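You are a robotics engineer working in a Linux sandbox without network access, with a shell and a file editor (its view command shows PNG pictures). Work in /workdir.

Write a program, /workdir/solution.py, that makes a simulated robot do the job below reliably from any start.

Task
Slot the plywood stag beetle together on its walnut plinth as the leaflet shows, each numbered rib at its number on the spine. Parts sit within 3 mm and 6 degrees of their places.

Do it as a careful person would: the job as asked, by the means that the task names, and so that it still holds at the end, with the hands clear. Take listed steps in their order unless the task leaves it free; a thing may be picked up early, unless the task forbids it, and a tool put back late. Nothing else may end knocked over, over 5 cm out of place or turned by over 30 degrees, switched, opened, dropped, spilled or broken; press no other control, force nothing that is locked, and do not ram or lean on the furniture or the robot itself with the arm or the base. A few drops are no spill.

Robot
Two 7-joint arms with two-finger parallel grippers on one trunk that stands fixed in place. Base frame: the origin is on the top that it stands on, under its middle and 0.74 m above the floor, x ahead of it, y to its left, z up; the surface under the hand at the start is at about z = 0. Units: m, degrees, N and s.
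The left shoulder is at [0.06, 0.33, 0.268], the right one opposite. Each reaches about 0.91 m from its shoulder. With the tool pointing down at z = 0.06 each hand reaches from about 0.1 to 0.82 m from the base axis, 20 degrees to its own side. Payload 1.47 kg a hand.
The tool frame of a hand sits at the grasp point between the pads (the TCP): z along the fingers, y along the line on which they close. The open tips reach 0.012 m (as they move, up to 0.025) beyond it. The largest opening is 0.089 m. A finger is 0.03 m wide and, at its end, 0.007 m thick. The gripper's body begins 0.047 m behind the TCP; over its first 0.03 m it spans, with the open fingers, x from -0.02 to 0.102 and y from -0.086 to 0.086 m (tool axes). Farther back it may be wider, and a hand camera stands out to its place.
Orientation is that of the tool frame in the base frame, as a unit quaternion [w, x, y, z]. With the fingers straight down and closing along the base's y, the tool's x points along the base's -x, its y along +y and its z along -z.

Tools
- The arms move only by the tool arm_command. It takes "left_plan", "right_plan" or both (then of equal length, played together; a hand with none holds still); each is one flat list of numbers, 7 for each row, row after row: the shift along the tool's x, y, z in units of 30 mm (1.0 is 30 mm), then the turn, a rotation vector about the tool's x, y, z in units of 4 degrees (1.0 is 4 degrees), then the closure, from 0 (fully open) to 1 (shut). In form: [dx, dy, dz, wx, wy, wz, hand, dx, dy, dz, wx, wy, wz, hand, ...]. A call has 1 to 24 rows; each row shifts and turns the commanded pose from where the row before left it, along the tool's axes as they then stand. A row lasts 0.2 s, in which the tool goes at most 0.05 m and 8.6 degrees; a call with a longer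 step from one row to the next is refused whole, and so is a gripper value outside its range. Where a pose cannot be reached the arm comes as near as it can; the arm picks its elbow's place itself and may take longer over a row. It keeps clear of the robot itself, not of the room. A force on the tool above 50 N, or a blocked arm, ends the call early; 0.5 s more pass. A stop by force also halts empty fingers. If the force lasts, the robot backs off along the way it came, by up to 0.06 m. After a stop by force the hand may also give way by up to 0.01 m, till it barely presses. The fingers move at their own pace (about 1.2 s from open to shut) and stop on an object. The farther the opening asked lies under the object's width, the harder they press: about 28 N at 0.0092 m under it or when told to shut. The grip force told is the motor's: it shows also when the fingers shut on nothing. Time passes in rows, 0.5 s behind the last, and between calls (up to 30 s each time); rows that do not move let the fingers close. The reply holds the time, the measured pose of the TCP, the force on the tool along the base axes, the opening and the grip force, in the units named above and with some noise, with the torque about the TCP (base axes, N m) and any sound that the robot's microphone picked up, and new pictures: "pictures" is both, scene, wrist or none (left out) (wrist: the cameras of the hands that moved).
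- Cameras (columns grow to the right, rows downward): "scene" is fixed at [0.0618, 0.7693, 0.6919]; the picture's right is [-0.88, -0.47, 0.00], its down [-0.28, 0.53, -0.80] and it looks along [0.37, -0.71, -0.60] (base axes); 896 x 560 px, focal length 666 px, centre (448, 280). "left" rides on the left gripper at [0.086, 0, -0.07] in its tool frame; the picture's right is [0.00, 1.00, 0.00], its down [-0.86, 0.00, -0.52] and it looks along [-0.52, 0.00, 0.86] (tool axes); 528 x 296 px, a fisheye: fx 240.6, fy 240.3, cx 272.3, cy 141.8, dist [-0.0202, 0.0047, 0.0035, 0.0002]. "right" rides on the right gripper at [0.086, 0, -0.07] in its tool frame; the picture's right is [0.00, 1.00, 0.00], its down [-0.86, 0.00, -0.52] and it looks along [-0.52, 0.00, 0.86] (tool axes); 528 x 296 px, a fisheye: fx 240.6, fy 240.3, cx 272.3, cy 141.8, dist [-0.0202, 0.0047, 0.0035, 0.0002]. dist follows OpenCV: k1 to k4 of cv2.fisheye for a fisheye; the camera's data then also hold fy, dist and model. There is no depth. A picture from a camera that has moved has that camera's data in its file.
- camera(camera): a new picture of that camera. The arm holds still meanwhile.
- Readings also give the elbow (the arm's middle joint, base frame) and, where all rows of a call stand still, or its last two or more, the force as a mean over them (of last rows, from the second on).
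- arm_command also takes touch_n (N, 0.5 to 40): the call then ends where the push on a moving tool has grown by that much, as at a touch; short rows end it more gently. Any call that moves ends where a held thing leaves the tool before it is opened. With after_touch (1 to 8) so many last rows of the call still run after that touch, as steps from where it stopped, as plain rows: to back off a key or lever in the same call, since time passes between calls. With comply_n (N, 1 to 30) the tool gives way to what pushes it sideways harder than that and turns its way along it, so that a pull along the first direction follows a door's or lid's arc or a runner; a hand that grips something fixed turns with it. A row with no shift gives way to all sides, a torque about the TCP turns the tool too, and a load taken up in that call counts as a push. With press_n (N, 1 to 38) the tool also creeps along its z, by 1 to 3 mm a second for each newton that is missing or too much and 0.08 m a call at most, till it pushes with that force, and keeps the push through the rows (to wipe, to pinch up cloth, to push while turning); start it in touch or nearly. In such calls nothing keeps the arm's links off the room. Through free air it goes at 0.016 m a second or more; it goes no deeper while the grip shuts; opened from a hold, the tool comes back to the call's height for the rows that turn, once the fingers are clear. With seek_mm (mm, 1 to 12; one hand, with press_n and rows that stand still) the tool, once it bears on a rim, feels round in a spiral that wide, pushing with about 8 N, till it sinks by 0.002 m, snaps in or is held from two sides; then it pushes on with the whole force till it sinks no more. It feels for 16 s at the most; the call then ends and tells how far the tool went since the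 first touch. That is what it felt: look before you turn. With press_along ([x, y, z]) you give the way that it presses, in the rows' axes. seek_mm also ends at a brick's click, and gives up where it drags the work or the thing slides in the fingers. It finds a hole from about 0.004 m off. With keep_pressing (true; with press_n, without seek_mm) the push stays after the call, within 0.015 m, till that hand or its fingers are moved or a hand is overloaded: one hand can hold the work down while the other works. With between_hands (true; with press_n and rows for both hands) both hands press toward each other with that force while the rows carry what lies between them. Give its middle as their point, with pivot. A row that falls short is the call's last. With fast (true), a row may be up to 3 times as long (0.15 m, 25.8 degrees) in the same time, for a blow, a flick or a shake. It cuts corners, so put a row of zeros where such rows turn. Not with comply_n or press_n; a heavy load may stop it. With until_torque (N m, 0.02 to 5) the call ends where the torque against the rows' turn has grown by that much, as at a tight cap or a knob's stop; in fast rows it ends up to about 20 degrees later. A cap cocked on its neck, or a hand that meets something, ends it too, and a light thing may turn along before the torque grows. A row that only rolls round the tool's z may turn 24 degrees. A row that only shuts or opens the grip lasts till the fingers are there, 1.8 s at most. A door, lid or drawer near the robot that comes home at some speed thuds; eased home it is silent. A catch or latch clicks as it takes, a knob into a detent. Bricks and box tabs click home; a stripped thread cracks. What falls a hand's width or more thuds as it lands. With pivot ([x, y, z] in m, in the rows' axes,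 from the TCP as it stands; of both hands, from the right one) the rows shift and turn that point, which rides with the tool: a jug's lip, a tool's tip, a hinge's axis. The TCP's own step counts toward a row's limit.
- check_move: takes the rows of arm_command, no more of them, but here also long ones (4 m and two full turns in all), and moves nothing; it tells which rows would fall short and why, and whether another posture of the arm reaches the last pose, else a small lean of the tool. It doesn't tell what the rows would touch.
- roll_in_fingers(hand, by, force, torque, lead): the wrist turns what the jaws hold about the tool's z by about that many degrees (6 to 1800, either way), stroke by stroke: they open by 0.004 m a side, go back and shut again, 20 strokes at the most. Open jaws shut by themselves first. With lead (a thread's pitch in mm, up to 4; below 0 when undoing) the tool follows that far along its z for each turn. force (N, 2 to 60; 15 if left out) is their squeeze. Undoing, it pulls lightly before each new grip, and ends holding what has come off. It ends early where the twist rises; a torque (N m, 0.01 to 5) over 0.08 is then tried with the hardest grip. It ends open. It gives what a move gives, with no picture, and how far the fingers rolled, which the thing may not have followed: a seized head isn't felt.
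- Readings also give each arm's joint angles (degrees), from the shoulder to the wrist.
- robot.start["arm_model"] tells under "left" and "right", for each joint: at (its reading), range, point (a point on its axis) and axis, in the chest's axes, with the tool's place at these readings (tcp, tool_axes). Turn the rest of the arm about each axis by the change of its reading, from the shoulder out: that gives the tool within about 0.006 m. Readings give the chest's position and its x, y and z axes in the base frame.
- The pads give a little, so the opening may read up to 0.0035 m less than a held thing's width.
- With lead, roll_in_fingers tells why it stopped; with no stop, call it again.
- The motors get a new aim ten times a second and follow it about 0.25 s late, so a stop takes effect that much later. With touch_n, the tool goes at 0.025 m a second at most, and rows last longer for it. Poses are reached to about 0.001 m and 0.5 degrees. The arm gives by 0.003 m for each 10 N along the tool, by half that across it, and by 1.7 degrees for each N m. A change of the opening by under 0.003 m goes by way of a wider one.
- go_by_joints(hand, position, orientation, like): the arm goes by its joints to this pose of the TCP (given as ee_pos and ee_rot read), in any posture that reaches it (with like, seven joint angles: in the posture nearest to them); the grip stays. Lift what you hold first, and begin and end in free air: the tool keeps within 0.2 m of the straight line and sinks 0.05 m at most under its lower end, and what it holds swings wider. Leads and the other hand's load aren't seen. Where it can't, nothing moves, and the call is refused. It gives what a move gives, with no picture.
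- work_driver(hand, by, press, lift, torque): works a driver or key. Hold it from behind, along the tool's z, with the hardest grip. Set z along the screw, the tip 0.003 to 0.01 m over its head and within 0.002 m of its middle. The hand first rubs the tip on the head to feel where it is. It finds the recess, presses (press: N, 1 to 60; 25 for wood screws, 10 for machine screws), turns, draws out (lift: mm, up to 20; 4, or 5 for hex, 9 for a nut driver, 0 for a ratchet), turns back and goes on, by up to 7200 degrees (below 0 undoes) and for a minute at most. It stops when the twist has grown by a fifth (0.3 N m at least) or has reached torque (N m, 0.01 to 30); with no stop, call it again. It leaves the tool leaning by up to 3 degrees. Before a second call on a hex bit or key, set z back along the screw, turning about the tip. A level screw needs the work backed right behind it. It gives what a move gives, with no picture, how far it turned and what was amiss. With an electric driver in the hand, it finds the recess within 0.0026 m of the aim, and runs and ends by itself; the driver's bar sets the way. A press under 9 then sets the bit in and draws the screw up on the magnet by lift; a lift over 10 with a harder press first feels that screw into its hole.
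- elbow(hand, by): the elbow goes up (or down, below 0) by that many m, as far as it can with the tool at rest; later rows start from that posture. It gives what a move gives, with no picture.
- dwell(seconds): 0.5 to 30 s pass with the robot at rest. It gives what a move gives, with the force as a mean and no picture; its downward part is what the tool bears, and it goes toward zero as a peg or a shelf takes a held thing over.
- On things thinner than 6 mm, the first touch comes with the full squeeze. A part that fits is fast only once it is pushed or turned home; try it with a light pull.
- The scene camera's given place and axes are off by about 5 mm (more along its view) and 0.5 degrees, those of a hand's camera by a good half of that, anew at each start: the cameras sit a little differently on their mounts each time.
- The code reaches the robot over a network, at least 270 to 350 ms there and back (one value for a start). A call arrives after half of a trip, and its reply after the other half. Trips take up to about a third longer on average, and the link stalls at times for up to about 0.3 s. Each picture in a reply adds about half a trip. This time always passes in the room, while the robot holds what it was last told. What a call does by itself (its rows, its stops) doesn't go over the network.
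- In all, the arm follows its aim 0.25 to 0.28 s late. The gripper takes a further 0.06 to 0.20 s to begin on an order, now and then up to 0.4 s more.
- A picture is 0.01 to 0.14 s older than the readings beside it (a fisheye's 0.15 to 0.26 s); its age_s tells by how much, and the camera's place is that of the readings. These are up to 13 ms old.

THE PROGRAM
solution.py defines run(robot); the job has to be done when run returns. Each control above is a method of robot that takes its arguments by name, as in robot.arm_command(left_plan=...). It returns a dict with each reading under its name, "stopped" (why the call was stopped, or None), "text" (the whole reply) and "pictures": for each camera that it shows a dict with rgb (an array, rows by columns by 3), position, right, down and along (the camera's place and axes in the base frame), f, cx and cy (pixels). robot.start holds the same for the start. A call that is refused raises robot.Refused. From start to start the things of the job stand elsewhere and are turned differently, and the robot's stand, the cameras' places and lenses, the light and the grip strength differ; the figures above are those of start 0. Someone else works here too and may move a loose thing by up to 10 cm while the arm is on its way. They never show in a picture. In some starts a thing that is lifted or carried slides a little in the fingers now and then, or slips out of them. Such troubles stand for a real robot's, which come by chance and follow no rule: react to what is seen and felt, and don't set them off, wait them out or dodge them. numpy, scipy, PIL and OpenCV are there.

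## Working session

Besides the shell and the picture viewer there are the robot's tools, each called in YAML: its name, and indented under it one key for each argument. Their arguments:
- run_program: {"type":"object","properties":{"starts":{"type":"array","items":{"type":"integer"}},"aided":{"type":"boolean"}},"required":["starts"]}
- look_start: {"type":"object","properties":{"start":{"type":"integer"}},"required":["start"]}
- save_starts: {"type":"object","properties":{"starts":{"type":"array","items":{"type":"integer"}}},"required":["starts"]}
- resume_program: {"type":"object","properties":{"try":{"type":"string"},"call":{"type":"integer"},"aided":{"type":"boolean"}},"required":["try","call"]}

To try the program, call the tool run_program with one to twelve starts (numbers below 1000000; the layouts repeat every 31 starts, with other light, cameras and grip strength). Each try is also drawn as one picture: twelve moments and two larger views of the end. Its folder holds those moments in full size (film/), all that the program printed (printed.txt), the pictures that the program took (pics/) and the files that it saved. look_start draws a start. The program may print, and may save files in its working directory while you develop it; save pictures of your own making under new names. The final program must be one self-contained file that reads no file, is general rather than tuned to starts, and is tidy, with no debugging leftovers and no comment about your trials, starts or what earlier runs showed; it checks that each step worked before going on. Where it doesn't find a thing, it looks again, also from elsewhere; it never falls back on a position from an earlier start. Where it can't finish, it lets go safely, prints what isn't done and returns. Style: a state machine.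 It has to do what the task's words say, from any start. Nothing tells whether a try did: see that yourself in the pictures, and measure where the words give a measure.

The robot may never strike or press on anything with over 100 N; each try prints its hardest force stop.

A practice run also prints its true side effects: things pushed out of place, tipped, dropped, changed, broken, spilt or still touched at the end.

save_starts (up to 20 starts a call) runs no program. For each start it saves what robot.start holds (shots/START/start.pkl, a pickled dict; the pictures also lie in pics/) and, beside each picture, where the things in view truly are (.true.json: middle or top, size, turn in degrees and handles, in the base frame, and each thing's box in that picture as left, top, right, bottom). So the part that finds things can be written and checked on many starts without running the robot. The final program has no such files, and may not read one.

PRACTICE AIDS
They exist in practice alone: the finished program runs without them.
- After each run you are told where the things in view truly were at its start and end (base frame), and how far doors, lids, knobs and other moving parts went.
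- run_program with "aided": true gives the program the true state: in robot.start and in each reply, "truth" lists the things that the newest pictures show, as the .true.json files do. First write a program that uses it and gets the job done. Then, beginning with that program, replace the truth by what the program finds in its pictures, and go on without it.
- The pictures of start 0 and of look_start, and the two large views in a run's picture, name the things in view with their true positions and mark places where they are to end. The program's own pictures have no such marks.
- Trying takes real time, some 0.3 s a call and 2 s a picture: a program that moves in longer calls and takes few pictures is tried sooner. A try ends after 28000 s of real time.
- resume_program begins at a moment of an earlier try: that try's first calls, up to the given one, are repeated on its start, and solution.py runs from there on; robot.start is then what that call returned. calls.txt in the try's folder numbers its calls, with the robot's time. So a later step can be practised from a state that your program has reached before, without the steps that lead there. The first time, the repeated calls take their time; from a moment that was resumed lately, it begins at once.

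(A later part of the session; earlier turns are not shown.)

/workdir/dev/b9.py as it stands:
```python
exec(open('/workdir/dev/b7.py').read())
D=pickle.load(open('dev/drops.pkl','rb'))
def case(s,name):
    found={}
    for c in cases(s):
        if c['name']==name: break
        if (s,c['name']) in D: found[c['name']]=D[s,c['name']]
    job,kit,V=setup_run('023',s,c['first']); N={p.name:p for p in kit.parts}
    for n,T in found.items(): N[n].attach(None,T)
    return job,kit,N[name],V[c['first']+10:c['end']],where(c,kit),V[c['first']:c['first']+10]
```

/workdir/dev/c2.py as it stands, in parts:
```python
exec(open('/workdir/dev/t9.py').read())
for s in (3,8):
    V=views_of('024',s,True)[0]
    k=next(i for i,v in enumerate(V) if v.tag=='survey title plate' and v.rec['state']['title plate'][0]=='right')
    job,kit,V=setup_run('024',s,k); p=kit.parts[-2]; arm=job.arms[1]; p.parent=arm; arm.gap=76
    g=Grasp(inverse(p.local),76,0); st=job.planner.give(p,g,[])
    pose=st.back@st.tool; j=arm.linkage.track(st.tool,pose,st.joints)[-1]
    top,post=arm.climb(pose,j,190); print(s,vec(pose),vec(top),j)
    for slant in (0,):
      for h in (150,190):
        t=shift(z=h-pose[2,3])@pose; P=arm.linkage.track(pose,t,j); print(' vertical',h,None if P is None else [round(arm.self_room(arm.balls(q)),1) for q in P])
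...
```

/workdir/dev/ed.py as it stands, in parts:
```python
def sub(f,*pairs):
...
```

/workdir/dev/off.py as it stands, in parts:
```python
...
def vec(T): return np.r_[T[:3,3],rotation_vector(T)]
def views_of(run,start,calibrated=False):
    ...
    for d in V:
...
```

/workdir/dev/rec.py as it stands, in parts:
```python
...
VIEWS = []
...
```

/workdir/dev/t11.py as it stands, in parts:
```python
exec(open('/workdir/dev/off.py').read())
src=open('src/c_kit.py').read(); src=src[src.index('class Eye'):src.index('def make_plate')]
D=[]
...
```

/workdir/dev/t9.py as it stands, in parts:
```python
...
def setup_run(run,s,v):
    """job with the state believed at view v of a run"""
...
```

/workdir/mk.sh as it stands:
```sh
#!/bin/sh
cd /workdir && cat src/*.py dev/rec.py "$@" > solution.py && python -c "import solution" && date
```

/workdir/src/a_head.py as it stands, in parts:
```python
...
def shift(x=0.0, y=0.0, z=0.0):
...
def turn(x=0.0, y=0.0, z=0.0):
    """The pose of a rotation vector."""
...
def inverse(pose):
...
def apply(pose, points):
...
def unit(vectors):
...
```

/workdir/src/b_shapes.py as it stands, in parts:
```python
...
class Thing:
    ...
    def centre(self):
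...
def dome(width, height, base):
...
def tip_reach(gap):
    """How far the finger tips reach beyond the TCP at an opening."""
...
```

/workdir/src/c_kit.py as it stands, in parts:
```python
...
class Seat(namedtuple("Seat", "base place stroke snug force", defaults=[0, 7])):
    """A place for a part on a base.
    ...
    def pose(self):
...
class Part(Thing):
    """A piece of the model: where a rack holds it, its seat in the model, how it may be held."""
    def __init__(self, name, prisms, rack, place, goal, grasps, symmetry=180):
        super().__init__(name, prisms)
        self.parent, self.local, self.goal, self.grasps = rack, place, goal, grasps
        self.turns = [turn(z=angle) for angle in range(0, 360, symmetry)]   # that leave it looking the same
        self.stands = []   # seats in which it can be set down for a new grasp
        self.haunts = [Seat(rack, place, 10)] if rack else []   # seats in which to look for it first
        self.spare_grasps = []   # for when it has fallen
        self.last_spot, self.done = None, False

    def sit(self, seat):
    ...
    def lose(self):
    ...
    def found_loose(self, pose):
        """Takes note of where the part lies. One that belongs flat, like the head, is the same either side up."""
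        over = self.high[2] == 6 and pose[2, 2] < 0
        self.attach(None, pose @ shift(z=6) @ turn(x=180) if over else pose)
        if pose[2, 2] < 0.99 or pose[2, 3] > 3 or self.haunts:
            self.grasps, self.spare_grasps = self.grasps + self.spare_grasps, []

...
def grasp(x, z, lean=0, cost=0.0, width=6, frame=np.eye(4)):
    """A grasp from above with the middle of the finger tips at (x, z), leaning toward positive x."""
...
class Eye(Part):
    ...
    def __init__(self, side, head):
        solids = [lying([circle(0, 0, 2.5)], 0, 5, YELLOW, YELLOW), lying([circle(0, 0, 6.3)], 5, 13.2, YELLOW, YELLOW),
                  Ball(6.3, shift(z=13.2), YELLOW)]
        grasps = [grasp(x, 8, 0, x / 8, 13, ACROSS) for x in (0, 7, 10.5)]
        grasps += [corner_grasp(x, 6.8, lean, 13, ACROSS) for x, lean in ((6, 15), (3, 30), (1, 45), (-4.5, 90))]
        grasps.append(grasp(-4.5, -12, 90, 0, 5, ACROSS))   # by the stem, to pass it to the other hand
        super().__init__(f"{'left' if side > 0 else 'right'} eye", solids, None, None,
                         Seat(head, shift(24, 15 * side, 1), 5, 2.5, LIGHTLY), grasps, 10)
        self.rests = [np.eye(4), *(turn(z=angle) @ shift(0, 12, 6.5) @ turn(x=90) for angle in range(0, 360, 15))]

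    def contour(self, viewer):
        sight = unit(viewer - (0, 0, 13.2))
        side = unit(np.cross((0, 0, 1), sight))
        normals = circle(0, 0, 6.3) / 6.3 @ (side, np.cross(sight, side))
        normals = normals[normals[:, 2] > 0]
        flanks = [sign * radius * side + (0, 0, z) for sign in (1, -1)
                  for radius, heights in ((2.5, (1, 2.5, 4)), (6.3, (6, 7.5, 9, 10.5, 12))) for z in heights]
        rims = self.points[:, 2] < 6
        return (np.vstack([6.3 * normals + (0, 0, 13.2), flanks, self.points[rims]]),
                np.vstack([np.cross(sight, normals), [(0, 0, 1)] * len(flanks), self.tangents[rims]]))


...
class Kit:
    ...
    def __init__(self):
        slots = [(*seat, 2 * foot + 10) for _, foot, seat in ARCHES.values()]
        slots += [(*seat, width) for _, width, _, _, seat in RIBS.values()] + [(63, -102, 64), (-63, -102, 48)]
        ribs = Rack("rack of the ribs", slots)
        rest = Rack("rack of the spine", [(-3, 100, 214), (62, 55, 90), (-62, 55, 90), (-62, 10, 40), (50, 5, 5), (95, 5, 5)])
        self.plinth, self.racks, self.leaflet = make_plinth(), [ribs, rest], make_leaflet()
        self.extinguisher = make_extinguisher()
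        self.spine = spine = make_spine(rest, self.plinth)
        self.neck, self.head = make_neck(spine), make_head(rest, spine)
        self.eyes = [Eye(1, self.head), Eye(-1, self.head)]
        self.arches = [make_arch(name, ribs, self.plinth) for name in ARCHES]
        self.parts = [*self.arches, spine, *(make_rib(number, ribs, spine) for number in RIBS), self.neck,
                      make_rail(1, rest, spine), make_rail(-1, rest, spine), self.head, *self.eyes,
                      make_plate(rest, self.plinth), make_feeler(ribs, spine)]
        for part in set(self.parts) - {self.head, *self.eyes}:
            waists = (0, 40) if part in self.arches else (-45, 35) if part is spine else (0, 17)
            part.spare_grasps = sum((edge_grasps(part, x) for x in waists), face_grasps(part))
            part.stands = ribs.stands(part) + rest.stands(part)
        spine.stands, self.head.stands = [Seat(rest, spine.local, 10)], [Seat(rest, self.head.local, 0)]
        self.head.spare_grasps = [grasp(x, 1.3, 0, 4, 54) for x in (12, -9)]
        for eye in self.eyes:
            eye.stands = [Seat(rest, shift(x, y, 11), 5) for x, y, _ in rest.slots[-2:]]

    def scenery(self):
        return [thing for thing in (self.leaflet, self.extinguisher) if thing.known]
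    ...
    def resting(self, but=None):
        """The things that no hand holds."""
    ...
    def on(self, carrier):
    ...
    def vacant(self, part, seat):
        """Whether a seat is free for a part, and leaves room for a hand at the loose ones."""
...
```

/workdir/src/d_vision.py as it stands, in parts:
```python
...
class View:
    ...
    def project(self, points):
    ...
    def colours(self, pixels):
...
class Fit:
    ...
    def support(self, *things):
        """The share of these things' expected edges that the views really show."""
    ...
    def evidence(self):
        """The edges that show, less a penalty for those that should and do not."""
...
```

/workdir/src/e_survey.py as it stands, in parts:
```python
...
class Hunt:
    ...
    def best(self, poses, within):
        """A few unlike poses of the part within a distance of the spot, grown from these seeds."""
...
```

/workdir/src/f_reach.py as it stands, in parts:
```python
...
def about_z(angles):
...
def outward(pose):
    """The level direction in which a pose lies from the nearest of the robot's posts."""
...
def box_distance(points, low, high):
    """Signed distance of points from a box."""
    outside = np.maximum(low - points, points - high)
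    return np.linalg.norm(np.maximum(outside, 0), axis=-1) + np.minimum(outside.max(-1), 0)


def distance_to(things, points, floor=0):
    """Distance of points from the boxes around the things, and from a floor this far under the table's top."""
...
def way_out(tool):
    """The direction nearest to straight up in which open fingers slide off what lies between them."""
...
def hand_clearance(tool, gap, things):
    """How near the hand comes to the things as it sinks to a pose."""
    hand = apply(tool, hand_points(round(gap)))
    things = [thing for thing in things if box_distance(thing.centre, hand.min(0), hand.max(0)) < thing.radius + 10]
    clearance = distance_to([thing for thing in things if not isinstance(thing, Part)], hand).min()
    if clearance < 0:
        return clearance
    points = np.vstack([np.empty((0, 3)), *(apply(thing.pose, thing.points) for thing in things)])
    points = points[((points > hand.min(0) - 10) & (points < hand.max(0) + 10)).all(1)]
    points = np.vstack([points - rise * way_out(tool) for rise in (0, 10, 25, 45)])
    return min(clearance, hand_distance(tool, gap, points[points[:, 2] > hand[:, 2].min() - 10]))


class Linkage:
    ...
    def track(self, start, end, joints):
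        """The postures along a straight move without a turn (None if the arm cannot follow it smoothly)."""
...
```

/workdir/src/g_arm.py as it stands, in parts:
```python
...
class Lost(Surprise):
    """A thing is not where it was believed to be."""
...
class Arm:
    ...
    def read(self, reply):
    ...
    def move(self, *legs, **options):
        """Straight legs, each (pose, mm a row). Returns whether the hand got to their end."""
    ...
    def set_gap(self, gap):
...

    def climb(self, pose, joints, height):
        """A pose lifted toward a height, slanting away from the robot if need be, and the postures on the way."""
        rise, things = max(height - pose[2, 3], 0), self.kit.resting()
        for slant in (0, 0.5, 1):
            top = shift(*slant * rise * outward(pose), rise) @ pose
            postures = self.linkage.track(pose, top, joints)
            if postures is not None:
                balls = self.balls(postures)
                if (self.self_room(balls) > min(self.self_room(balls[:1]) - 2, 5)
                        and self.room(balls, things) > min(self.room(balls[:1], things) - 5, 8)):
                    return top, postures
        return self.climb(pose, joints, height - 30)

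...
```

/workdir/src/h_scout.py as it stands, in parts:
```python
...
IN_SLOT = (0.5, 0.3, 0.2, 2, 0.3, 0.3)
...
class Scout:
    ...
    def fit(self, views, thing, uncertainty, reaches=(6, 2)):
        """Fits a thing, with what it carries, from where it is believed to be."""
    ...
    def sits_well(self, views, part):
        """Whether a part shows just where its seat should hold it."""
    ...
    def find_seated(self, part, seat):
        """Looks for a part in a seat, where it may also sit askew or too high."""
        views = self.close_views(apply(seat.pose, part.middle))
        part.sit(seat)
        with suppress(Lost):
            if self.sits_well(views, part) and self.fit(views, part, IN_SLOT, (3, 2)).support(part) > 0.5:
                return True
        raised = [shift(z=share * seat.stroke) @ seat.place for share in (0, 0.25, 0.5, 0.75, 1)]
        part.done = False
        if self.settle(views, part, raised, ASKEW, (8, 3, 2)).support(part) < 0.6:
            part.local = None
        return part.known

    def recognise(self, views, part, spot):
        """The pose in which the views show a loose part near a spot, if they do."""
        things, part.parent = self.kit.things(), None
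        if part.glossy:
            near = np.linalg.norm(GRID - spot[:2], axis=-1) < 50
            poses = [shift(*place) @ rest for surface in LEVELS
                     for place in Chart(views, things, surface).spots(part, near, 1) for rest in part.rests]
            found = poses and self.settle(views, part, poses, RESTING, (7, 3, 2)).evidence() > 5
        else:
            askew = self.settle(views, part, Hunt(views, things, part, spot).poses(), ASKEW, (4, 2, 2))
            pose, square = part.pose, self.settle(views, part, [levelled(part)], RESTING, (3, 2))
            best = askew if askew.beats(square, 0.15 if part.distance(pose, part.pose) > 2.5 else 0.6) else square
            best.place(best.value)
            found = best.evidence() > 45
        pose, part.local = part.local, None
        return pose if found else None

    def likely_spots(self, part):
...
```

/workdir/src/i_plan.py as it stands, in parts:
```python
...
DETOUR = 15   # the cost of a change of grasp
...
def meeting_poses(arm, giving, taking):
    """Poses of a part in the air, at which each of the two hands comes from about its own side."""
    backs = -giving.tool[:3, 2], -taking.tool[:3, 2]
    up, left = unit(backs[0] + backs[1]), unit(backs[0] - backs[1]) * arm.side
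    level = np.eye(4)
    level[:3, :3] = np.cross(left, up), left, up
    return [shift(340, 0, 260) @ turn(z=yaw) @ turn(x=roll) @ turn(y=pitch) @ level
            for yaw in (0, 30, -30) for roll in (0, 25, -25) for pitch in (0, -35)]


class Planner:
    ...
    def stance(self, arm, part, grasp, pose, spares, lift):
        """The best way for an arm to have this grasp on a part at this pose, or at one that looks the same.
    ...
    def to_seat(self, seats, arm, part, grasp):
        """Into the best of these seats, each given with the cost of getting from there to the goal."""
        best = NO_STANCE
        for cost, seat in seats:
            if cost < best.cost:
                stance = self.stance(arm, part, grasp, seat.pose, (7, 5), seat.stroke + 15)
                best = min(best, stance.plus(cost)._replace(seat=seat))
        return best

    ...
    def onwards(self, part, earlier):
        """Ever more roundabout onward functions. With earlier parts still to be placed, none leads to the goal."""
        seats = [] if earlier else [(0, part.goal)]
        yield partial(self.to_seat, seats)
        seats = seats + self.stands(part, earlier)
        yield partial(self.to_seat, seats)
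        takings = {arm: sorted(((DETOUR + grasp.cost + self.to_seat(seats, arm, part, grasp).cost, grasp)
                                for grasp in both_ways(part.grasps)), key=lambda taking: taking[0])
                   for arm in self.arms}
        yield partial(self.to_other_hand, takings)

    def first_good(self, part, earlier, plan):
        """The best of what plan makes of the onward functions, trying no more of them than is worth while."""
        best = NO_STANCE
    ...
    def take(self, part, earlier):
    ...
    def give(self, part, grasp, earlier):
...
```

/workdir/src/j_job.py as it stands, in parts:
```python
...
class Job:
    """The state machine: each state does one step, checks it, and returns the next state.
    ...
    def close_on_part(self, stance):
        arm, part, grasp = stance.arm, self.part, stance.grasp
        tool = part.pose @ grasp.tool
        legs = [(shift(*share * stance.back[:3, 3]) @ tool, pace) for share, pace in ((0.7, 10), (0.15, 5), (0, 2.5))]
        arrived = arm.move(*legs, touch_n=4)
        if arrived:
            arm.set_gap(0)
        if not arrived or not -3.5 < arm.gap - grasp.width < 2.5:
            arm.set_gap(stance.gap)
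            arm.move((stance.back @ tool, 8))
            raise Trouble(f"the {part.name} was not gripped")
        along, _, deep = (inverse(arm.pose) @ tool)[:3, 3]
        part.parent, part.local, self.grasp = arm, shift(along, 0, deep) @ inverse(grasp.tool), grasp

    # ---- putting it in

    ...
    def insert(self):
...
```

```bash
cd /workdir; cat > dev/c1.py <<'EOF'
exec(open('/workdir/dev/t9.py').read())
def test(run,s,a,b,name,sv):
    job,kit,V=setup_run(run,s,sv); p={t.name:t for t in kit.parts}[name]; c=p.pose[:3,3]
    out=[]
    for view in V[a:b]:
        near=unit((view.pose-p.pose)[:2,3]); el=np.degrees(np.arcsin(unit((view.pose-p.pose)[:3,3])[2]))
        stem,sh=view.colours(view.project(c+[[(*2.5*near,17),(*4.5*near,14.5)]])).sum(-1)[0]
        out.append('%.0f:%.2f'%(el,stem/sh))
    print(s,name[:1],*out,end=' | ')
test('024',27,310,314,'right eye',313); print()
for run,ss in (('024',(3,4,8,16,22,27)),('021',(31,33,38,41,44,45,46,47,51,61))):
  for s in ss:
    V=views_of(run,s,True)[0]
    for name in('right eye','left eye'):
        k=next(i for i,v in enumerate(V) if v.rec['state'][name][1] is not None)
        test(run,s,k-3,k,name,k)
    print()
EOF
python dev/c1.py; grep -h "found.*eye" runs/02[234]_*/printed.txt | awk '{print $(NF-2), ($NF>30)}' | sort | uniq -c; for f in runs/02[34]_*/log.txt; do awk -v f=$f '/^==/{st=$2} st=="survey" && /fit v/ && !/plinth|rack/ {print f, $0}' $f; done | cut -c6-130 | head -70
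```

```text
27 r 55:0.47 84:0.95 54:0.75 64:0.60 | 
3 r 55:1.57 85:1.19 56:1.37 | 3 l 55:1.60 85:1.20 56:1.27 | 
4 r 55:1.31 85:1.24 55:1.47 | 4 l 55:1.50 85:1.13 54:1.64 | 
8 r 55:1.34 86:1.17 55:1.25 | 8 l 55:1.16 85:1.16 55:1.43 | 
16 r 55:1.16 85:1.17 55:2.18 | 16 l 56:1.34 86:1.15 55:1.45 | 
22 r 55:1.06 85:1.07 55:1.62 | 22 l 55:1.12 85:1.15 55:1.60 | 
27 r 54:1.56 84:1.17 54:1.41 | 27 l 55:2.10 85:1.31 54:1.22 | 
31 r 38:1.27 51:1.72 71:1.09 | 31 l 70:0.89 51:1.22 71:1.30 | 
33 r 26:1.26 52:1.42 71:1.05 | 33 l 55:1.00 52:1.25 71:1.47 | 
38 r 31:1.25 51:1.21 71:1.07 | 38 l 22:1.00 52:1.10 71:1.13 | 
41 r 22:1.00 52:1.26 71:1.36 | 41 l 29:1.55 52:1.97 71:1.17 | 
44 r 22:1.30 53:1.18 71:1.30 | 44 l 45:1.02 52:1.52 72:1.09 | 
45 r 28:1.61 52:1.27 71:1.11 | 45 l 24:1.37 52:1.34 71:1.29 | 
46 r 18:1.04 51:1.30 71:1.30 | 46 l 29:1.56 52:1.42 71:1.36 | 
47 r 25:1.38 52:1.63 71:1.12 | 47 l 29:0.99 51:1.34 71:1.15 | 
51 r 35:1.56 51:1.74 71:1.32 | 51 l 47:1.49 51:1.37 71:1.45 | 
61 r 24:1.70 52:1.91 71:1.30 | 61 l 34:-0.29 52:1.19 71:1.16 | 
     12 0 0
      1 0 1
     11 90 1
024_start16/log.txt      fit v62 0.38 | rib 2 [ 0.4  0.6 -2.6 -1.1 -0.2  0.6] | rib 2 42/108
024_start16/log.txt      fit v107 0.19 | rib 5 [ 0.5  1.4 -1.1 -1.2 -0.4  0.1] | rib 5 33/171
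024_start16/log.txt      fit v170 0.15 | left wing rail [ 0.6  0.1 -1.8 -0.4 -0.5  0.3] | left wing rail 31/203
024_start22/log.txt      fit v53 0.08 | spine [-0.2  1.  -1.7 -0.3 -1.1  3. ] | spine 75/947
024_start22/log.txt      fit v130 0.82 | left wing rail [ 0.4 -1.1  0.   3.8 -0.2 -0.3] | left wing rail 194/234
024_start22/log.txt      fit v130 0.80 | left wing rail [ 0.2 -0.6  0.   5.4 -0.  -0. ] | left wing rail 157/195
024_start22/log.txt      fit v144 0.50 | left wing rail [ 0.6  0.6 -3.3 -1.2 -0.5  0.2] | left wing rail 97/191
024_start27/log.txt      fit v67 0.22 | rib 2 [-0.2  1.8 -1.7 -1.1  0.1  0.3] | rib 2 23/104
024_start27/log.txt      fit v84 0.24 | feeler [-0.1  0.  -1.6 -0.1 -0.2 -0.8] | feeler 35/146
024_start27/log.txt      fit v103 0.21 | rib 2 [-0.7  0.9 -2.8 -0.8  0.3 -0.5] | rib 2 23/105
024_start27/log.txt      fit v132 0.34 | rib 4 [ 1.1  1.2 -1.1 -3.5 -0.4  0.1] | rib 4 52/152
024_start27/log.txt      fit v151 0.35 | rib 4 [ 1.2  1.3 -0.9 -3.8 -0.5  0. ] | rib 4 54/152
024_start27/log.txt      fit v185 0.24 | rib 7 [ 0.   1.5 -1.2 -1.4  0.   0.8] | rib 7 25/101
024_start27/log.txt      fit v233 0.09 | left wing rail [ 0.7  0.6 -4.7 -0.4 -0.7  0.5] | left wing rail 17/185
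024_start27/log.txt      fit v262 0.93 | right wing rail [-0.1 -0.3  0.2 -0.1  0.  -0.2] | right wing rail 200/213
024_start27/log.txt      fit v262 0.93 | right wing rail [-0.  -0.2  0.1  0.2  0.  -0.1] | right wing rail 199/213
024_start27/log.txt      fit v276 0.49 | right wing rail [ 1.2  0.3 -2.  -2.5 -0.4  0.2] | right wing rail 105/212
024_start27/log.txt      fit v276 0.47 | right wing rail [ 0.   0.3 -0.  -2.9  0.   0.1] | right wing rail 108/228
024_start3/log.txt      fit v93 0.41 | rib 8 [-0.2  1.1 -3.3 -2.2  0.1  0.3] | rib 8 41/98
024_start3/log.txt      fit v153 0.14 | left wing rail [ 0.5  0.5 -3.  -0.7 -0.4  0.4] | left wing rail 28/199
024_start3/log.txt      fit v177 0.35 | right wing rail [ 0.4  0.4 -4.9 -1.7 -0.3  0.4] | right wing rail 65/182
024_start3/log.txt      fit v288 0.34 | feeler [-0.1  0.  -2.7  0.   0.5  0.3] | feeler 59/171
024_start4/log.txt      fit v38 0.27 | wide leg arch [ 0.3  1.   1.3 -2.1  0.5  0. ] | wide leg arch 77/280
024_start4/log.txt      fit v56 0.35 | wide leg arch [-0.5  1.8  1.  -3.4  0.4  0.2] | wide leg arch 94/265
024_start4/log.txt      fit v88 0.87 | narrow leg arch [ 1.3 -2.1  0.4  4.7  0.1 -0.3] | narrow leg arch 195/223
024_start4/log.txt      fit v88 0.36 | narrow leg arch [-0.5 -0.2  0.   1.8 -0.   0. ] | narrow leg arch 85/233
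024_start4/log.txt      fit v102 0.34 | narrow leg arch [ 0.2  1.6 -0.4 -2.  -0.4 -0.3] | narrow leg arch 83/243
024_start4/log.txt      fit v151 0.80 | rib 5 [-1.6 -0.3  4.8 -0.3  4.4  0.5] | rib 5 180/222
024_start4/log.txt      fit v180 0.40 | rib 8 [ 0.4  1.2 -1.6 -2.5  0.  -0.5] | rib 8 39/96
024_start4/log.txt      fit v180 0.51 | rib 8 [ 0.   0.5 -0.  -4.  -0.   0. ] | rib 8 68/132
024_start8/log.txt      fit v117 0.61 | left wing rail [  0.6  -0.5 -12.7   0.   -0.5   0.2] | left wing rail 105/170
024_start8/log.txt      fit v139 0.48 | right wing rail [-0.6 -0.9 -3.5 -1.9  0.6 -0.3] | right wing rail 107/219
024_start8/log.txt      fit v226 0.37 | feeler [-0.1  0.3 -3.4  0.5  0.5  0.4] | feeler 56/150
```

```bash
cd /workdir; for f in runs/02[14]_*/log.txt; do awk '/^==/{st=$2} st=="review" && /fit v/ && !/plinth|rack/ {print $3, $5, $6}' $f; done | sort -n | head -12 | tr '\n' ';'; echo; for f in runs/02[14]_*/log.txt; do awk '/^==/{st=$2} st=="verify" && /fit v/ && !/plinth|rack/ {print $3, $5, $6,$NF}' $f; done | sort -n | head -24 | tr '\n' ';'; cat dev/ed.py; cat dev/sim.py dev/sims.sh dev/b11.py
```

```text
0.43 neck [-0.2;0.45 neck [-0.1;0.49 neck [-0.5;0.52 neck [-0.6;0.53 spine [;0.56 right wing;0.57 neck [;0.58 right wing;0.58 spine [;0.59 right wing;0.59 spine [-0.;0.62 spine [;
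0.47 right wing 39/81;0.52 right eye 32/59;0.52 right wing 51/96;0.58 neck [ 26/43;0.58 right wing 51/86;0.59 left wing 46/76;0.60 neck [-0.5 32/51;0.62 right wing 71/113;0.63 left wing 51/79;0.64 left wing 49/75;0.65 right wing 49/73;0.65 title plate 52/78;0.67 title plate 55/80;0.68 neck [ 32/45;0.69 title plate 55/78;0.71 left wing 55/76;0.71 neck [ 58/80;0.72 neck [-0.5 38/51;0.74 rib 2 83/110;0.76 head [ 305/397;0.76 neck [ 34/43;0.76 rib 5 110/142;0.76 title plate 124/161;0.77 left eye 37/46;def sub(f,*pairs):
    f='/workdir/src/'+f; s=open(f).read()
    for a,b in pairs:
        assert s.count(a)==1,(s.count(a),a)
        s=s.replace(a,b)
    open(f,'w').write(s)
"""kinematic dry run: python dev/sim.py STARTS"""
__name__='x'
exec(open('/workdir/dev/t9.py').read())
import os
class Fake:
    class Refused(Exception): pass
    def __init__(s,start):
        s.start=start; s.t=0; s.n=0
        s.lk={'left':Linkage(1),'right':Linkage(-1)}
        s.q={h:np.array(start[h+'_joint angles']) for h in s.lk}; s.T={h:read_pose(start,h) for h in s.lk}; s.gap={h:88 for h in s.lk}
    def reply(s):
        r={'stopped':None,'pictures':{}}
        for h in s.lk:
            x,y,z,w=Rotation.from_matrix(s.T[h][:3,:3]).as_quat(); C=s.T[h]@CAMERA_MOUNT
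            r.update({h+'_ee_rot':[w,x,y,z],h+'_ee_pos':s.T[h][:3,3]/1000,h+'_joint angles':s.q[h],h+'_grip_width':s.gap[h]/1000,h+'_force':[0,0,0]})
            r['pictures'][h]={**s.start['pictures'][h],'right':C[:3,0],'down':C[:3,1],'along':C[:3,2]}
        return r
    def arm_command(s,**a):
        h='left' if 'left_plan' in a else 'right'; s.t+=0.9
        for row in np.reshape(a[h+'_plan'],(-1,7)):
            T=s.T[h]@shift(*row[:3]*30)@turn(*row[3:6]*4); s.t+=0.2
            if np.abs(row[:6]).max()>1e-6:
                S=np.vstack([s.lk[h].solutions(T),s.lk[h].nearby(T,s.q[h])]); d=np.linalg.norm(S-s.q[h],axis=1)
                if d.min(initial=99)>35: print('  short',job.part and job.part.name,T[:3,3].round()); break
                s.q[h]=S[d.argmin()]; s.T[h]=T
            g=np.interp(-row[6],-np.array((1,0.93,0.8,0.5,0.3,0)),(0,5.9,18.1,44.1,61.9,88.9))
            if g>0: s.gap[h]=g; s.shut=s.__dict__.get('shut',{}); s.shut[h]=0
            elif not s.shut[h]:
                st=job.stance if job.stance.arm.name==h else job.stance.taker; s.gap[h]=st.grasp.width; s.shut[h]=1
        return s.reply()
    def go_by_joints(s,hand,position,orientation,like):
        T=shift(*1000*np.array(position)); T[:3,:3]=Rotation.from_quat([*orientation[1:],orientation[0]]).as_matrix()
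        s.t+=1.5+np.abs(s.q[hand]-like).max()/60; s.n+=1
        s.T[hand]=T; s.q[hand]=np.array(like); return s.reply()
def stub(self,*a):
    self.agreement={t:np.ones(50,bool) for t in self.watched}; return self
Fit.run=stub
def survey(self):
    self.overview(); self.circle_plinth(12)
Scout.forget=lambda *a:None
Scout.survey=survey
_ins=Job.insert
def ins(self):
    st=self.stance
    if st.seat is not self.part.goal: print('  stand',self.part.name,st.arm.name,st.seat.base.name,st.seat.place[:2,3])
    elif st.cost+self.grasp.cost>9: print('  hard',self.part.name,st.arm.name,round(st.cost),st.joints.round())
    return _ins(self)
Job.insert=ins
_ho=Job.hand_over
def ho(self):
    print('  handover',self.part.name,self.stance.arm.name,round(self.stance.cost)); return _ho(self)
Job.hand_over=ho
for s in map(int,sys.argv[1:]):
    job,kit=setup(s); R=Fake(job.arms[0].robot.start)
    for a in job.arms: a.robot=R
    exec(os.environ.get('PRE',''))
    t0=time.time(); print('start',s); job.run(); print('  sim %.0f s, %d swings, cpu %.0f'%(R.t,R.n,time.time()-t0),flush=True)
export OMP_NUM_THREADS=1 OPENBLAS_NUM_THREADS=1; cd /workdir
(python dev/sim.py $(seq 0 15) > /tmp/a.txt 2>&1 &  python dev/sim.py $(seq 16 30) > /tmp/b.txt 2>&1; wait); cat /tmp/a.txt /tmp/b.txt | uniq | cut -c1-110 | tr -s ' ' | tr '\n' ';' | sed 's/start /\n/g; s/The beetle is complete./OK/g' | cut -c1-420
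"""can each dropped part be taken, with the model built up to it?"""
exec(open('/workdir/dev/b9.py').read())
def desc(st,p):
    g=st.grasp; return '%s w%d at %s dir %s'%(st.arm.name[0],g.width,apply(g.tool,(0,0,tip_reach(g.width))).round(),g.tool[:3,2].round(1))
for k,(s,n) in enumerate(list(D)[int(sys.argv[1])::2]):
    if sys.argv[2:] and '%d %s'%(s,n) not in sys.argv[2:]: continue
    C=cases(s); job,kit,V=setup_run('023',s,C[0]['first']-1); N={p.name:p for p in kit.parts}; p=N[n]
    kit.extinguisher.local=shift(y=kit.leaflet.local[1,3])
    for q in kit.earlier(p): q.sit(q.goal)
    p.found_loose(D[s,n]); t0=time.time(); st=job.planner.take(p,[]); line='%d %-15s tilt %3.0f z %2.0f cost %5.1f %3.0fs '%(s,n,tilt(p.pose),p.centre[2],st.cost,time.time()-t0)
    if st:
        line+=desc(st,p); p.parent,p.local=st.arm,inverse(st.grasp.tool); g=job.planner.give(p,st.grasp,[])
        if g.taker:
            line+=' > '+desc(g.taker,p); p.parent,p.local=g.taker.arm,inverse(g.taker.grasp.tool); g=job.planner.give(p,g.taker.grasp,[])
        line+=' > '+('goal' if g.seat is p.goal else 'stand' if g.seat else '??')
    print(line,flush=True)
```

```bash
cd /workdir; cp -r src /tmp/src_024; cat > /tmp/e.py <<'EOF'
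import sys; sys.path.insert(0,'/workdir/dev')
from ed import sub
sub('c_kit.py',
("""        self.haunts = [Seat(rack""","""        self.beds = []   # where it can be laid down, to get at it from all sides
        self.haunts = [Seat(rack"""),
("""        if pose[2, 2] < 0.99 or pose[2, 3] > 3 or self.haunts:
""","""        if pose[2, 2] < 0.99 or pose[2, 3] > 3 or self.last_spot is not None:
"""),
("""        self.rests = [np.eye(4), *(turn(z=angle) @ shift(0, 12, 6.5) @ turn(x=90) for angle in range(0, 360, 15))]
""","""        self.rests = [np.eye(4), *(turn(z=angle) @ shift(0, 12, 6.5) @ turn(x=90) for angle in range(0, 360, 15))]
        self.spare_grasps = [grasp(x, -4.5, 0, 9, 19, shift(z=9.7) @ turn(x=90) @ turn(y=90)) for x in (0, 11, -11)]
        self.spare_grasps += [grasp(x, -4, 0, 9, 5, turn(x=180)) for x in (0, 11)]

    def either_way_up(self, views):
        \"\"\"The pose, overturned if the eye stands and shows a shaded stem over a lit shoulder instead of a lit dome.\"\"\"
        shades = np.zeros(2)
        for view in views:
            near = unit((view.pose - self.pose)[:2, 3])
            shades += view.colours(view.project(self.pose[:3, 3] + [[(*2.5 * near, 17), (*4.5 * near, 14.5)]]))[0].sum(1)
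        over = self.pose[2, 2] > 0.9 and shades[0] < 0.9 * shades[1]
        return self.pose @ shift(z=19.5) @ turn(x=180) if over else self.pose
"""),
("""for x, y, _ in rest.slots[-2:]]
""","""for x, y, _ in rest.slots[-2:]]
            eye.beds = [Seat(rest, shift(75, -70, 16) @ pose, 3) for pose in eye.rests[1::6]]
"""))
sub('h_scout.py',
("""            if self.sits_well(views, part) and self.fit(views, part, IN_SLOT, (3, 2)).support(part) > 0.5:
""","""            enough = 0.5 if seat is part.goal else 0.67
            if self.sits_well(views, part) and self.fit(views, part, IN_SLOT, (3, 2)).support(part) > enough:
"""),
("""(7, 3, 2)).evidence() > 5
""","""(7, 3, 2)).evidence() > 5
            pose = part.either_way_up(views) if found else None
"""),
("""            found = best.evidence() > 45
        pose, part.local = part.local, None
        return pose if found else None
""","""            pose = part.pose if best.evidence() > 45 else None
        part.local = None
        return pose
"""))
sub('i_plan.py',
("""    up, left = unit(backs[0] + backs[1]), unit(backs[0] - backs[1]) * arm.side
""","""    up = unit(backs[0] + backs[1]) if backs[0] @ backs[1] > -0.9999 else giving.tool[:3, 0]
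    left = unit(backs[0] - backs[1]) * arm.side
"""),
("""        yield partial(self.to_other_hand, takings)
""","""        yield partial(self.to_other_hand, takings)
        if part.root is part:
            yield partial(self.to_seat, [(3 * DETOUR, bed) for bed in part.beds if self.kit.vacant(part, bed)])
"""))
sub('g_arm.py',
("""    def climb(self, pose, joints, height):
        \"\"\"A pose lifted toward a height, slanting away from the robot if need be, and the postures on the way.\"\"\"
        rise, things = max(height - pose[2, 3], 0), self.kit.resting()
        for slant in (0, 0.5, 1):
            top = shift(*slant * rise * outward(pose), rise) @ pose
            postures = self.linkage.track(pose, top, joints)
            if postures is not None:
""","""    def brushes(self, start, end):
        \"\"\"Whether the hand or what it holds would close in on anything along a straight move.\"\"\"
        things, gaps = self.kit.resting(), []
        for tool in np.linspace(start, end, 10):
            held = [distance_to(things, apply(tool @ part.local, part.points)).min() for part in self.kit.on(self)]
            gaps.append([hand_clearance(tool, self.gap, things), *held])
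        return (np.min(gaps, axis=0) < np.minimum(gaps[0], 5) - 1).any()

    def climb(self, pose, joints, height):
        \"\"\"A pose lifted toward a height, slanting away from the robot if need be, and the postures on the way.\"\"\"
        rise, things = max(height - pose[2, 3], 0), self.kit.resting()
        for slant, veer in ((0, 0), *itertools.product((0.5, 1), (0, 50, -50))):
            top = shift(*slant * rise * about_z(veer)[:2, :2] @ outward(pose), rise) @ pose
            postures = self.linkage.track(pose, top, joints)
            if postures is not None and not (slant and self.brushes(pose, top)):
"""))
sub('j_job.py',
("""        if not arrived or not -3.5 < arm.gap - grasp.width < 2.5:
            arm.set_gap(stance.gap)
            arm.move((stance.back @ tool, 8))
""","""        if not arrived or not -3.5 < arm.gap - grasp.width < 2.5:
            missing = arm.gap < 2.5 and not part.held
            arm.set_gap(stance.gap)
            arm.move((stance.back @ tool, 8))
            if missing:
                part.haunts = [seat for seat in part.haunts if seat.base is not part.parent]
                raise Lost(part, "was not between the fingers")
"""))
EOF
python /tmp/e.py; python dev/c2.py | grep -v vertical; cat > dev/c3.py <<'EOF'
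exec(open('/workdir/dev/t9.py').read())
def desc(st,p):
    g=st.grasp; return '%s w%d at %s dir %s c%.0f'%(st.arm.name[0],g.width,apply(g.tool,(0,0,tip_reach(g.width))).round(),g.tool[:3,2].round(1),st.cost)
def chain(job,p):
    line=''; t0=time.time()
    for _ in range(3):
        st=job.planner.take(p,[])
        if not st: line+=' NONE'; break
        line+=' '+desc(st,p); p.parent,p.local=st.arm,inverse(st.grasp.tool); g=job.planner.give(p,st.grasp,[])
        if g.taker:
            line+=' > '+desc(g.taker,p); p.parent,p.local=g.taker.arm,inverse(g.taker.grasp.tool); g=job.planner.give(p,g.taker.grasp,[])
        line+=' > '+('goal' if g.seat is p.goal else 'seat' if g.seat else '??')
        if g.seat is p.goal or not g.seat: break
        p.sit(g.seat)
    print(line,'%.0fs'%(time.time()-t0),flush=True)
job,kit,V=setup_run('024',16,195); p=kit.eyes[1]; kit.extinguisher.local=shift(y=kit.leaflet.local[1,3])
p.found_loose(shift(212.8,-148.8,6.5)@turn(86,-32,-32)); chain(job,p)
R=kit.racks[1].pose
for a in (0,90,180,270):
    e=(137 if a%180==0 else 132)
    p.found_loose(R@turn(z=a)@shift(e,20)@p.rests[1]); print(p.centre,end=''); chain(job,p)
job,kit,V=setup_run('024',27,313); p=kit.eyes[1]; kit.extinguisher.local=shift(y=kit.leaflet.local[1,3])
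p.lose(); P=job.scout.recognise(V[310:313],p,np.array([346,24,10])); print(vec(P)); p.found_loose(P); chain(job,p)
EOF
python dev/c3.py
```

```text
3 [ 254.3   274.9    70.71  -99.21 -150.19   -0.  ] [ 303.65  308.4   190.    -99.21 -150.19   -0.  ] [ 72.32  41.86  -0.18  83.27   0.14  54.87 -41.  ]
   [254. 275.  71.] hand 9.9 part 9.0
   [260. 279.  86.] hand 10.0 part 10.4
   [267. 283. 101.] hand 10.0 part 11.9
   [273. 287. 115.] hand 10.0 part 14.3
   [279. 292. 130.] hand 10.0 part 15.8
   [285. 296. 145.] hand 10.0 part 17.4
   [291. 300. 160.] hand 10.0 part 21.4
   [297. 304. 175.] hand 10.0 part 30.6
   [304. 308. 190.] hand 10.0 part 42.8
[np.float64(-17.6), np.float64(-2.1), np.float64(11.2), np.float64(13.1), np.float64(21.1), np.float64(38.8)]
8 [ 229.7   231.63   70.44 -107.93 -144.05   -0.  ] [ 285.9   251.97  190.   -107.93 -144.05   -0.  ] [ 72.97  32.77   0.26  98.7   -0.18  48.54 -33.01]
   [230. 232.  70.] hand 10.0 part 9.0
   [237. 234.  85.] hand 10.0 part 9.5
   [244. 237. 100.] hand 10.0 part 9.9
   [251. 239. 115.] hand 10.0 part 11.2
   [258. 242. 130.] hand 10.0 part 11.7
   [265. 244. 145.] hand 10.0 part 12.3
   [272. 247. 160.] hand 10.0 part 16.7
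   [279. 249. 175.] hand 10.0 part 26.2
   [286. 252. 190.] hand 10.0 part 39.5
[np.float64(-16.9), np.float64(-2.4), np.float64(7.9), np.float64(8.2), np.float64(15.8), np.float64(35.5)]
 l w19 at [-4. 11. 10.] dir [-1.  0. -0.] c18 > goal 20s
[ 385.12 -291.98    6.5 ] l w19 at [ -4. -11.  10.] dir [-1.  0. -0.] c58 > goal 142s
[ 494.72 -132.58    6.5 ] l w19 at [ -4. -11.  10.] dir [-1.  0. -0.] c58 > goal 129s
[340.31 -17.98   6.5 ] l w19 at [ -4. -11.  10.] dir [-1.  0. -0.] c58 > goal 141s
[ 230.72 -177.38    6.5 ] l w19 at [ -4. -11.  10.] dir [-1.  0. -0.] c58 > goal 126s
Still running in the background as job /tmp/bash_jobs.1000/5763aadba70e (pid 9164).
```

```bash
cd /workdir; kill -- -$(cat /tmp/bash_jobs.1000/5763aadba70e/pid); cat > /tmp/e.py <<'EOF'
import sys; sys.path.insert(0,'/workdir/dev')
from ed import sub
sub('i_plan.py',
("""        for cost, seat in seats:
            if cost < best.cost:
""","""        for cost, seat in seats:
            if cost < best.cost and way_out(seat.pose @ grasp.tool)[2] > 0.9:
"""))
EOF
python /tmp/e.py; sed -i 's/for a in (0,90,180,270):/for a in (0,):/' dev/c3.py; timeout 550 python -m cProfile -o /tmp/prof dev/c3.py; python -c "
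import pstats; pstats.Stats('/tmp/prof').sort_stats('cumtime').print_stats(22)" | tail -26 | cut -c1-130
```

```text
 l w19 at [-4. 11. 10.] dir [-1.  0. -0.] c58 > seat r w13 at [-0. -4. 23.] dir [-0. -1. -0.] c14 > goal 204s
[ 385.12 -291.98    6.5 ] l w19 at [ -4. -11.  10.] dir [-1.  0. -0.] c58 > seat r w13 at [-0. -4. 23.] dir [-0. -1. -0.] c14 > goal 184s
[346.15  24.33  19.5  180.    -0.24  -0.  ]
 r w5 at [11.  0.  4.] dir [0. 0. 1.] c33 > l w13 at [ -0. -11.  15.] dir [-0.  -0.5 -0.9] c1 > goal 140s

   ncalls  tottime  percall  cumtime  percall filename:lineno(function)
    398/1    0.007    0.000  532.230  532.230 {built-in method builtins.exec}
        1    0.023    0.023  532.229  532.229 dev/c3.py:1(<module>)
        3    0.000    0.000  527.466  175.822 dev/c3.py:4(chain)
       11    0.000    0.000  527.462   47.951 /workdir/src/i_plan.py:151(first_good)
     2825    1.349    0.000  478.101    0.169 /workdir/src/i_plan.py:77(stance)
       25    0.018    0.001  430.645   17.226 /workdir/src/i_plan.py:94(pick)
   172756    0.360    0.000  397.082    0.002 /workdir/src/i_plan.py:72(tightness)
   172756   12.361    0.000  391.274    0.002 /workdir/src/f_reach.py:82(hand_clearance)
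        5    0.000    0.000  378.204   75.641 /workdir/src/i_plan.py:160(take)
 19280226  298.803    0.000  298.803    0.000 {method 'reduce' of 'numpy.ufunc' objects}
       38    0.000    0.000  295.104    7.766 /workdir/src/i_plan.py:138(onwards)
      845    0.014    0.000  224.548    0.266 /workdir/src/i_plan.py:104(to_seat)
        6    0.000    0.000  204.204   34.034 /workdir/src/i_plan.py:131(stands)
  4640797   56.477    0.000  172.497    0.000 /workdir/src/f_reach.py:46(box_distance)
  8944806    3.130    0.000  169.615    0.000 {method 'max' of 'numpy.ndarray' objects}
        6    0.000    0.000  149.259   24.876 /workdir/src/i_plan.py:163(give)
    79603    0.592    0.000  106.792    0.001 /workdir/src/f_reach.py:71(hand_distance)
  4783440    1.921    0.000  103.848    0.000 {method 'min' of 'numpy.ndarray' objects}
     2136    0.002    0.000   90.881    0.043 {built-in method builtins.sorted}
      324    0.001    0.000   90.874    0.280 /workdir/src/i_plan.py:144(<genexpr>)
```

```bash
cd /workdir; cat > /tmp/e.py <<'EOF'
import sys; sys.path.insert(0,'/workdir/dev')
from ed import sub
sub('f_reach.py',
("""    outside = np.maximum(low - points, points - high)
    return np.linalg.norm(np.maximum(outside, 0), axis=-1) + np.minimum(outside.max(-1), 0)
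""","""    outside = np.moveaxis(np.maximum(low - points, points - high), -1, 0).copy()
    return np.linalg.norm(np.maximum(outside, 0), axis=0) + np.minimum(outside.max(0), 0)
"""),
("""    things = [thing for thing in things if box_distance(thing.centre, hand.min(0), hand.max(0)) < thing.radius + 10]
""","""    low, high = hand.min(0), hand.max(0)
    things = [thing for thing in things if box_distance(thing.centre, low, high) < thing.radius + 10]
"""),
("""((points > hand.min(0) - 10) & (points < hand.max(0) + 10))""","""((points > low - 10) & (points < high + 10))"""),
("""points[:, 2] > hand[:, 2].min() - 10""","""points[:, 2] > low[2] - 10"""))
EOF
python /tmp/e.py; grep -l "views.pkl" dev/e*.py; ls -t dev/e*.py | head -5; sed -n '1160,1166p' runs/024_start27/calls.txt | cut -c1-150;  sed -n '773,778p' runs/024_start16/calls.txt | cut -c1-150
```

```text
dev/e41.py
dev/e40.py
dev/e30.py
dev/e20.py
dev/e11.py
1160 3026.2 s arm_command
1161 3042.1 s arm_command
1162 3044.4 s go_by_joints
1163 3046.5 s go_by_joints
1164 3050.3 s go_by_joints
1165 3051.4 s arm_command
1166 3055.3 s arm_command
773 1952.0 s arm_command
774 1956.0 s arm_command
775 1957.6 s arm_command
776 1960.1 s arm_command
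777 1961.7 s arm_command
778 1963.6 s arm_command
```

```bash
cd /workdir; grep -n "^1[1][67][0-9] \|^118[0-2]" runs/024_start27/calls.txt | cut -d: -f2 | tr '\n' ';'; echo; sed -n '773,784p' runs/024_start16/calls.txt | tr '\n' ';'; grep -A1 "#77[3-5] " runs/024_start16/log.txt | cut -c1-150; cat > dev/e42.py <<'EOF'

# dev: resume with everything before a part in its place
FROM='right eye'
_init=Job.__init__
def init(self,robot):
    _init(self,robot)
    for p in self.kit.parts:
        if p.name==FROM: p.last_spot=np.array([300.,0]); break
        p.sit(p.goal)
    for a in self.arms: a.closure=0.8
Job.__init__=init
_found=Part.found_loose
def found(self,pose):
    _found(self,pose); print('  found',self.name,self.centre.round(),'tilt %.0f'%np.degrees(np.arccos(np.clip(self.pose[2,2],-1,1))),'view',len(VIEWS))
Part.found_loose=found
EOF
./mk.sh dev/e42.py
```

```text
1160 3026.2 s arm_command;1161 3042.1 s arm_command;1162 3044.4 s go_by_joints;1163 3046.5 s go_by_joints;1164 3050.3 s go_by_joints;1165 3051.4 s arm_command;1166 3055.3 s arm_command;1167 3057.0 s arm_command;1168 3059.4 s arm_command;1169 3061.4 s arm_command;1170 3062.4 s go_by_joints;1171 3065.0 s go_by_joints;1172 3066.0 s arm_command;1173 3067.9 s go_by_joints;1174 3069.0 s arm_command;1175 3071.8 s go_by_joints;1176 3072.9 s arm_command;1177 3075.8 s go_by_joints;1178 3076.8 s arm_command;1179 3079.2 s go_by_joints;1180 3080.3 s arm_command;1181 3083.9 s go_by_joints;1182 3084.9 s arm_command;
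773 1952.0 s arm_command;774 1956.0 s arm_command;775 1957.6 s arm_command;776 1960.1 s arm_command;777 1961.7 s arm_command;778 1963.6 s arm_command;779 1965.0 s arm_command;780 1969.1 s go_by_joints;781 1970.1 s arm_command;782 1971.9 s go_by_joints;783 1972.9 s arm_command;784 1975.7 s go_by_joints;   #773 t=1962 l r4  at [ 216.8 -147.7  146. ] err [ 0.3  0.4 -0.4] F [-0.8  0.8 -0.5] gap 12.4 
   #774 t=1964 l r1  at [ 217.1 -148.   146.1] err [ 0.6  0.1 -0.3] F [-0.1 -0.1  0.1] gap 17.4  heard: thud
== recover right eye
--
   #775 t=1969 l go  at [205.4  84.3 334.6] err [ 0.  -0.1 -0.6] F [-0.3  0.   0.4] gap 0.0 [ 63. -53.   1. 146.  -7.  71.  26.]
   #776 t=1970 l r1 {'pictures': 'wrist'} at [205.5  84.1 334.8] err [ 0.1 -0.3 -0.4] F [-0.2  0.1 -0.2] gap 0.0 
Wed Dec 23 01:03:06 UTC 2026
```

resume_program:
  try: "024_start27"
  call: 1172

```text
start 27: the program ran to its end; ended at 3704 s after 455 calls; force stops 0; side effects: beetle eye1 on the floor; picture: runs/025_start27/film.png
truly, at the start (base frame, m): walnut plinth middle [0.228, 0.197, 0.012], turned 101.0 degrees; wide leg arch middle [0.422, 0.488, 0.036], turned -92.0 degrees; medium leg arch middle [0.431, 0.614, 0.035], turned -92.0 degrees; narrow leg arch middle [0.382, 0.489, 0.035], turned -92.0 degrees; shell rib middle [0.261, 0.619, 0.022], turned -92.0 degrees; shell rib middle [0.263, 0.493, 0.026], turned -92.0 degrees; shell rib middle [0.329, 0.617, 0.03], turned -92.0 degrees; shell rib middle [0.397, 0.615, 0.032], turned -92.0 degrees; shell rib middle [0.343, 0.491, 0.033], turned -92.0 degrees; shell rib middle [0.363, 0.616, 0.032], turned -92.0 degrees; chest rib middle [0.303, 0.492, 0.028], turned -92.0 degrees; chest rib middle [0.295, 0.618, 0.026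], turned -92.0 degrees; neck piece middle [0.241, 0.369, 0.012], turned -117.0 degrees; feeler piece middle [0.223, 0.495, 0.023], turned -92.0 degrees; spine piece middle [0.377, -0.116, 0.042], turned -92.0 degrees; wing rail middle [0.334, -0.05, 0.026], turned -92.0 degrees
truly, at the end (base frame, m): walnut plinth middle [0.228, 0.197, 0.012], turned 101.0 degrees; wide leg arch middle [0.242, 0.127, 0.042], turned -169.0 degrees; medium leg arch middle [0.229, 0.192, 0.041], turned -169.0 degrees; narrow leg arch middle [0.216, 0.261, 0.041], turned 11.0 degrees; shell rib middle [0.248, 0.095, 0.088], turned 11.0 degrees; shell rib middle [0.244, 0.477, 0.019], turned -76.0 degrees; shell rib middle [0.339, 0.61, 0.03], turned -89.0 degrees; shell rib middle [0.407, 0.61, 0.032], turned -89.0 degrees; shell rib middle [0.359, 0.485, 0.033], turned -89.0 degrees; shell rib middle [0.373, 0.61, 0.032], turned -89.0 degrees; chest rib middle [0.318, 0.484, 0.028], turned -89.0 degrees; chest rib middle [0.305, 0.61, 0.026], turned -89.0 degrees; neck piece middle [0.214, 0.385, 0.003], turned -45.0 degrees; feeler piece middle [0.264, 0.468, 0.025], turned -79.0 degrees; spine piece middle [0.228, 0.202, 0.082], turned 101.0 degrees; wing rail middle [0.224, 0.144, 0.067], turned -75.0 degrees
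Trouble: the plinth is not to be seen
Trouble: the plinth is not to be seen
Trouble: the plinth is not to be seen
Trouble: the plinth is not to be seen
Trouble: the plinth is not to be seen
Trouble: the plinth is not to be seen
Trouble: the plinth is not to be seen
Trouble: the plinth is not to be seen
Trouble: the plinth is not to be seen
Trouble: the plinth is not to be seen
Not done: right eye, title plate, feeler
```

resume_program:
  try: "024_start16"
  call: 781

```text
start 16: the program ran to its end; ended at 3534 s after 772 calls; force stops 0; side effects: none; picture: runs/026_start16/film.png
truly, at the start (base frame, m): walnut plinth middle [0.197, 0.175, 0.012], turned 89.0 degrees; wide leg arch middle [0.461, 0.422, 0.036], turned -90.0 degrees; medium leg arch middle [0.465, 0.548, 0.035], turned -90.0 degrees; narrow leg arch middle [0.421, 0.422, 0.035], turned -90.0 degrees; shell rib middle [0.295, 0.548, 0.022], turned -90.0 degrees; shell rib middle [0.301, 0.422, 0.026], turned -90.0 degrees; shell rib middle [0.363, 0.548, 0.03], turned -90.0 degrees; shell rib middle [0.431, 0.548, 0.032], turned -90.0 degrees; shell rib middle [0.381, 0.422, 0.033], turned -90.0 degrees; shell rib middle [0.397, 0.548, 0.032], turned -90.0 degrees; chest rib middle [0.341, 0.422, 0.028], turned -90.0 degrees; chest rib middle [0.329, 0.548, 0.026], turned -90.0 degrees; neck piece middle [0.57, 0.432, 0.012], turned 96.0 degrees; feeler piece middle [0.261, 0.422, 0.023], turned -90.0 degrees; spine piece middle [0.463, -0.157, 0.042], turned -90.0 degrees; wing rail middle [0.418, -0.093, 0.026], turned -90.0 degrees
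truly, at the end (base frame, m): walnut plinth middle [0.197, 0.175, 0.012], turned 89.0 degrees; wide leg arch middle [0.196, 0.103, 0.042], turned 179.0 degrees; medium leg arch middle [0.197, 0.169, 0.041], turned 179.0 degrees; narrow leg arch middle [0.198, 0.24, 0.041], turned -1.0 degrees; shell rib middle [0.195, 0.07, 0.088], turned 179.0 degrees; shell rib middle [0.1, 0.093, 0.022], turned 178.0 degrees; shell rib middle [0.196, 0.114, 0.096], turned 179.0 degrees; shell rib middle [0.197, 0.136, 0.098], turned -1.0 degrees; shell rib middle [0.358, 0.413, 0.019], turned -86.0 degrees; shell rib middle [0.197, 0.18, 0.097], turned 179.0 degrees; chest rib middle [0.198, 0.206, 0.094], turned -4.0 degrees; chest rib middle [0.198, 0.228, 0.092], turned 179.0 degrees; neck piece middle [0.537, 0.459, 0.003], turned 130.0 degrees; feeler piece middle [0.199, 0.276, 0.115], turned 179.0 degrees; spine piece middle [0.197, 0.18, 0.082], turned 89.0 degrees; wing rail middle [0.426, -0.113, 0.019], turned -90.0 degrees
  found right eye [ 197. -185.    7.] tilt 90 view 22
Trouble: the rib 2 is not where it was
  found rib 2 [102.  92.  21.] tilt 137 view 62
Trouble: the rib 2 is out of reach
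  found rib 2 [101.  92.  22.] tilt 142 view 78
Trouble: the rib 2 is out of reach
  found rib 2 [101.  92.  23.] tilt 142 view 94
Trouble: the rib 2 is out of reach
  found rib 2 [101.  92.  23.] tilt 142 view 110
Trouble: the rib 2 is out of reach
  found rib 2 [101.  92.  22.] tilt 142 view 126
Trouble: the rib 2 is out of reach
  found rib 2 [101.  93.  23.] tilt 142 view 142
Trouble: the rib 2 is out of reach
  found rib 2 [101.  92.  22.] tilt 142 view 158
Trouble: the rib 2 is out of reach
  found rib 2 [101.  92.  22.] tilt 142 view 174
Trouble: the rib 2 is out of reach
  found rib 2 [101.  92.  23.] tilt 142 view 190
Trouble: the rib 2 is out of reach
Not done: rib 2
```

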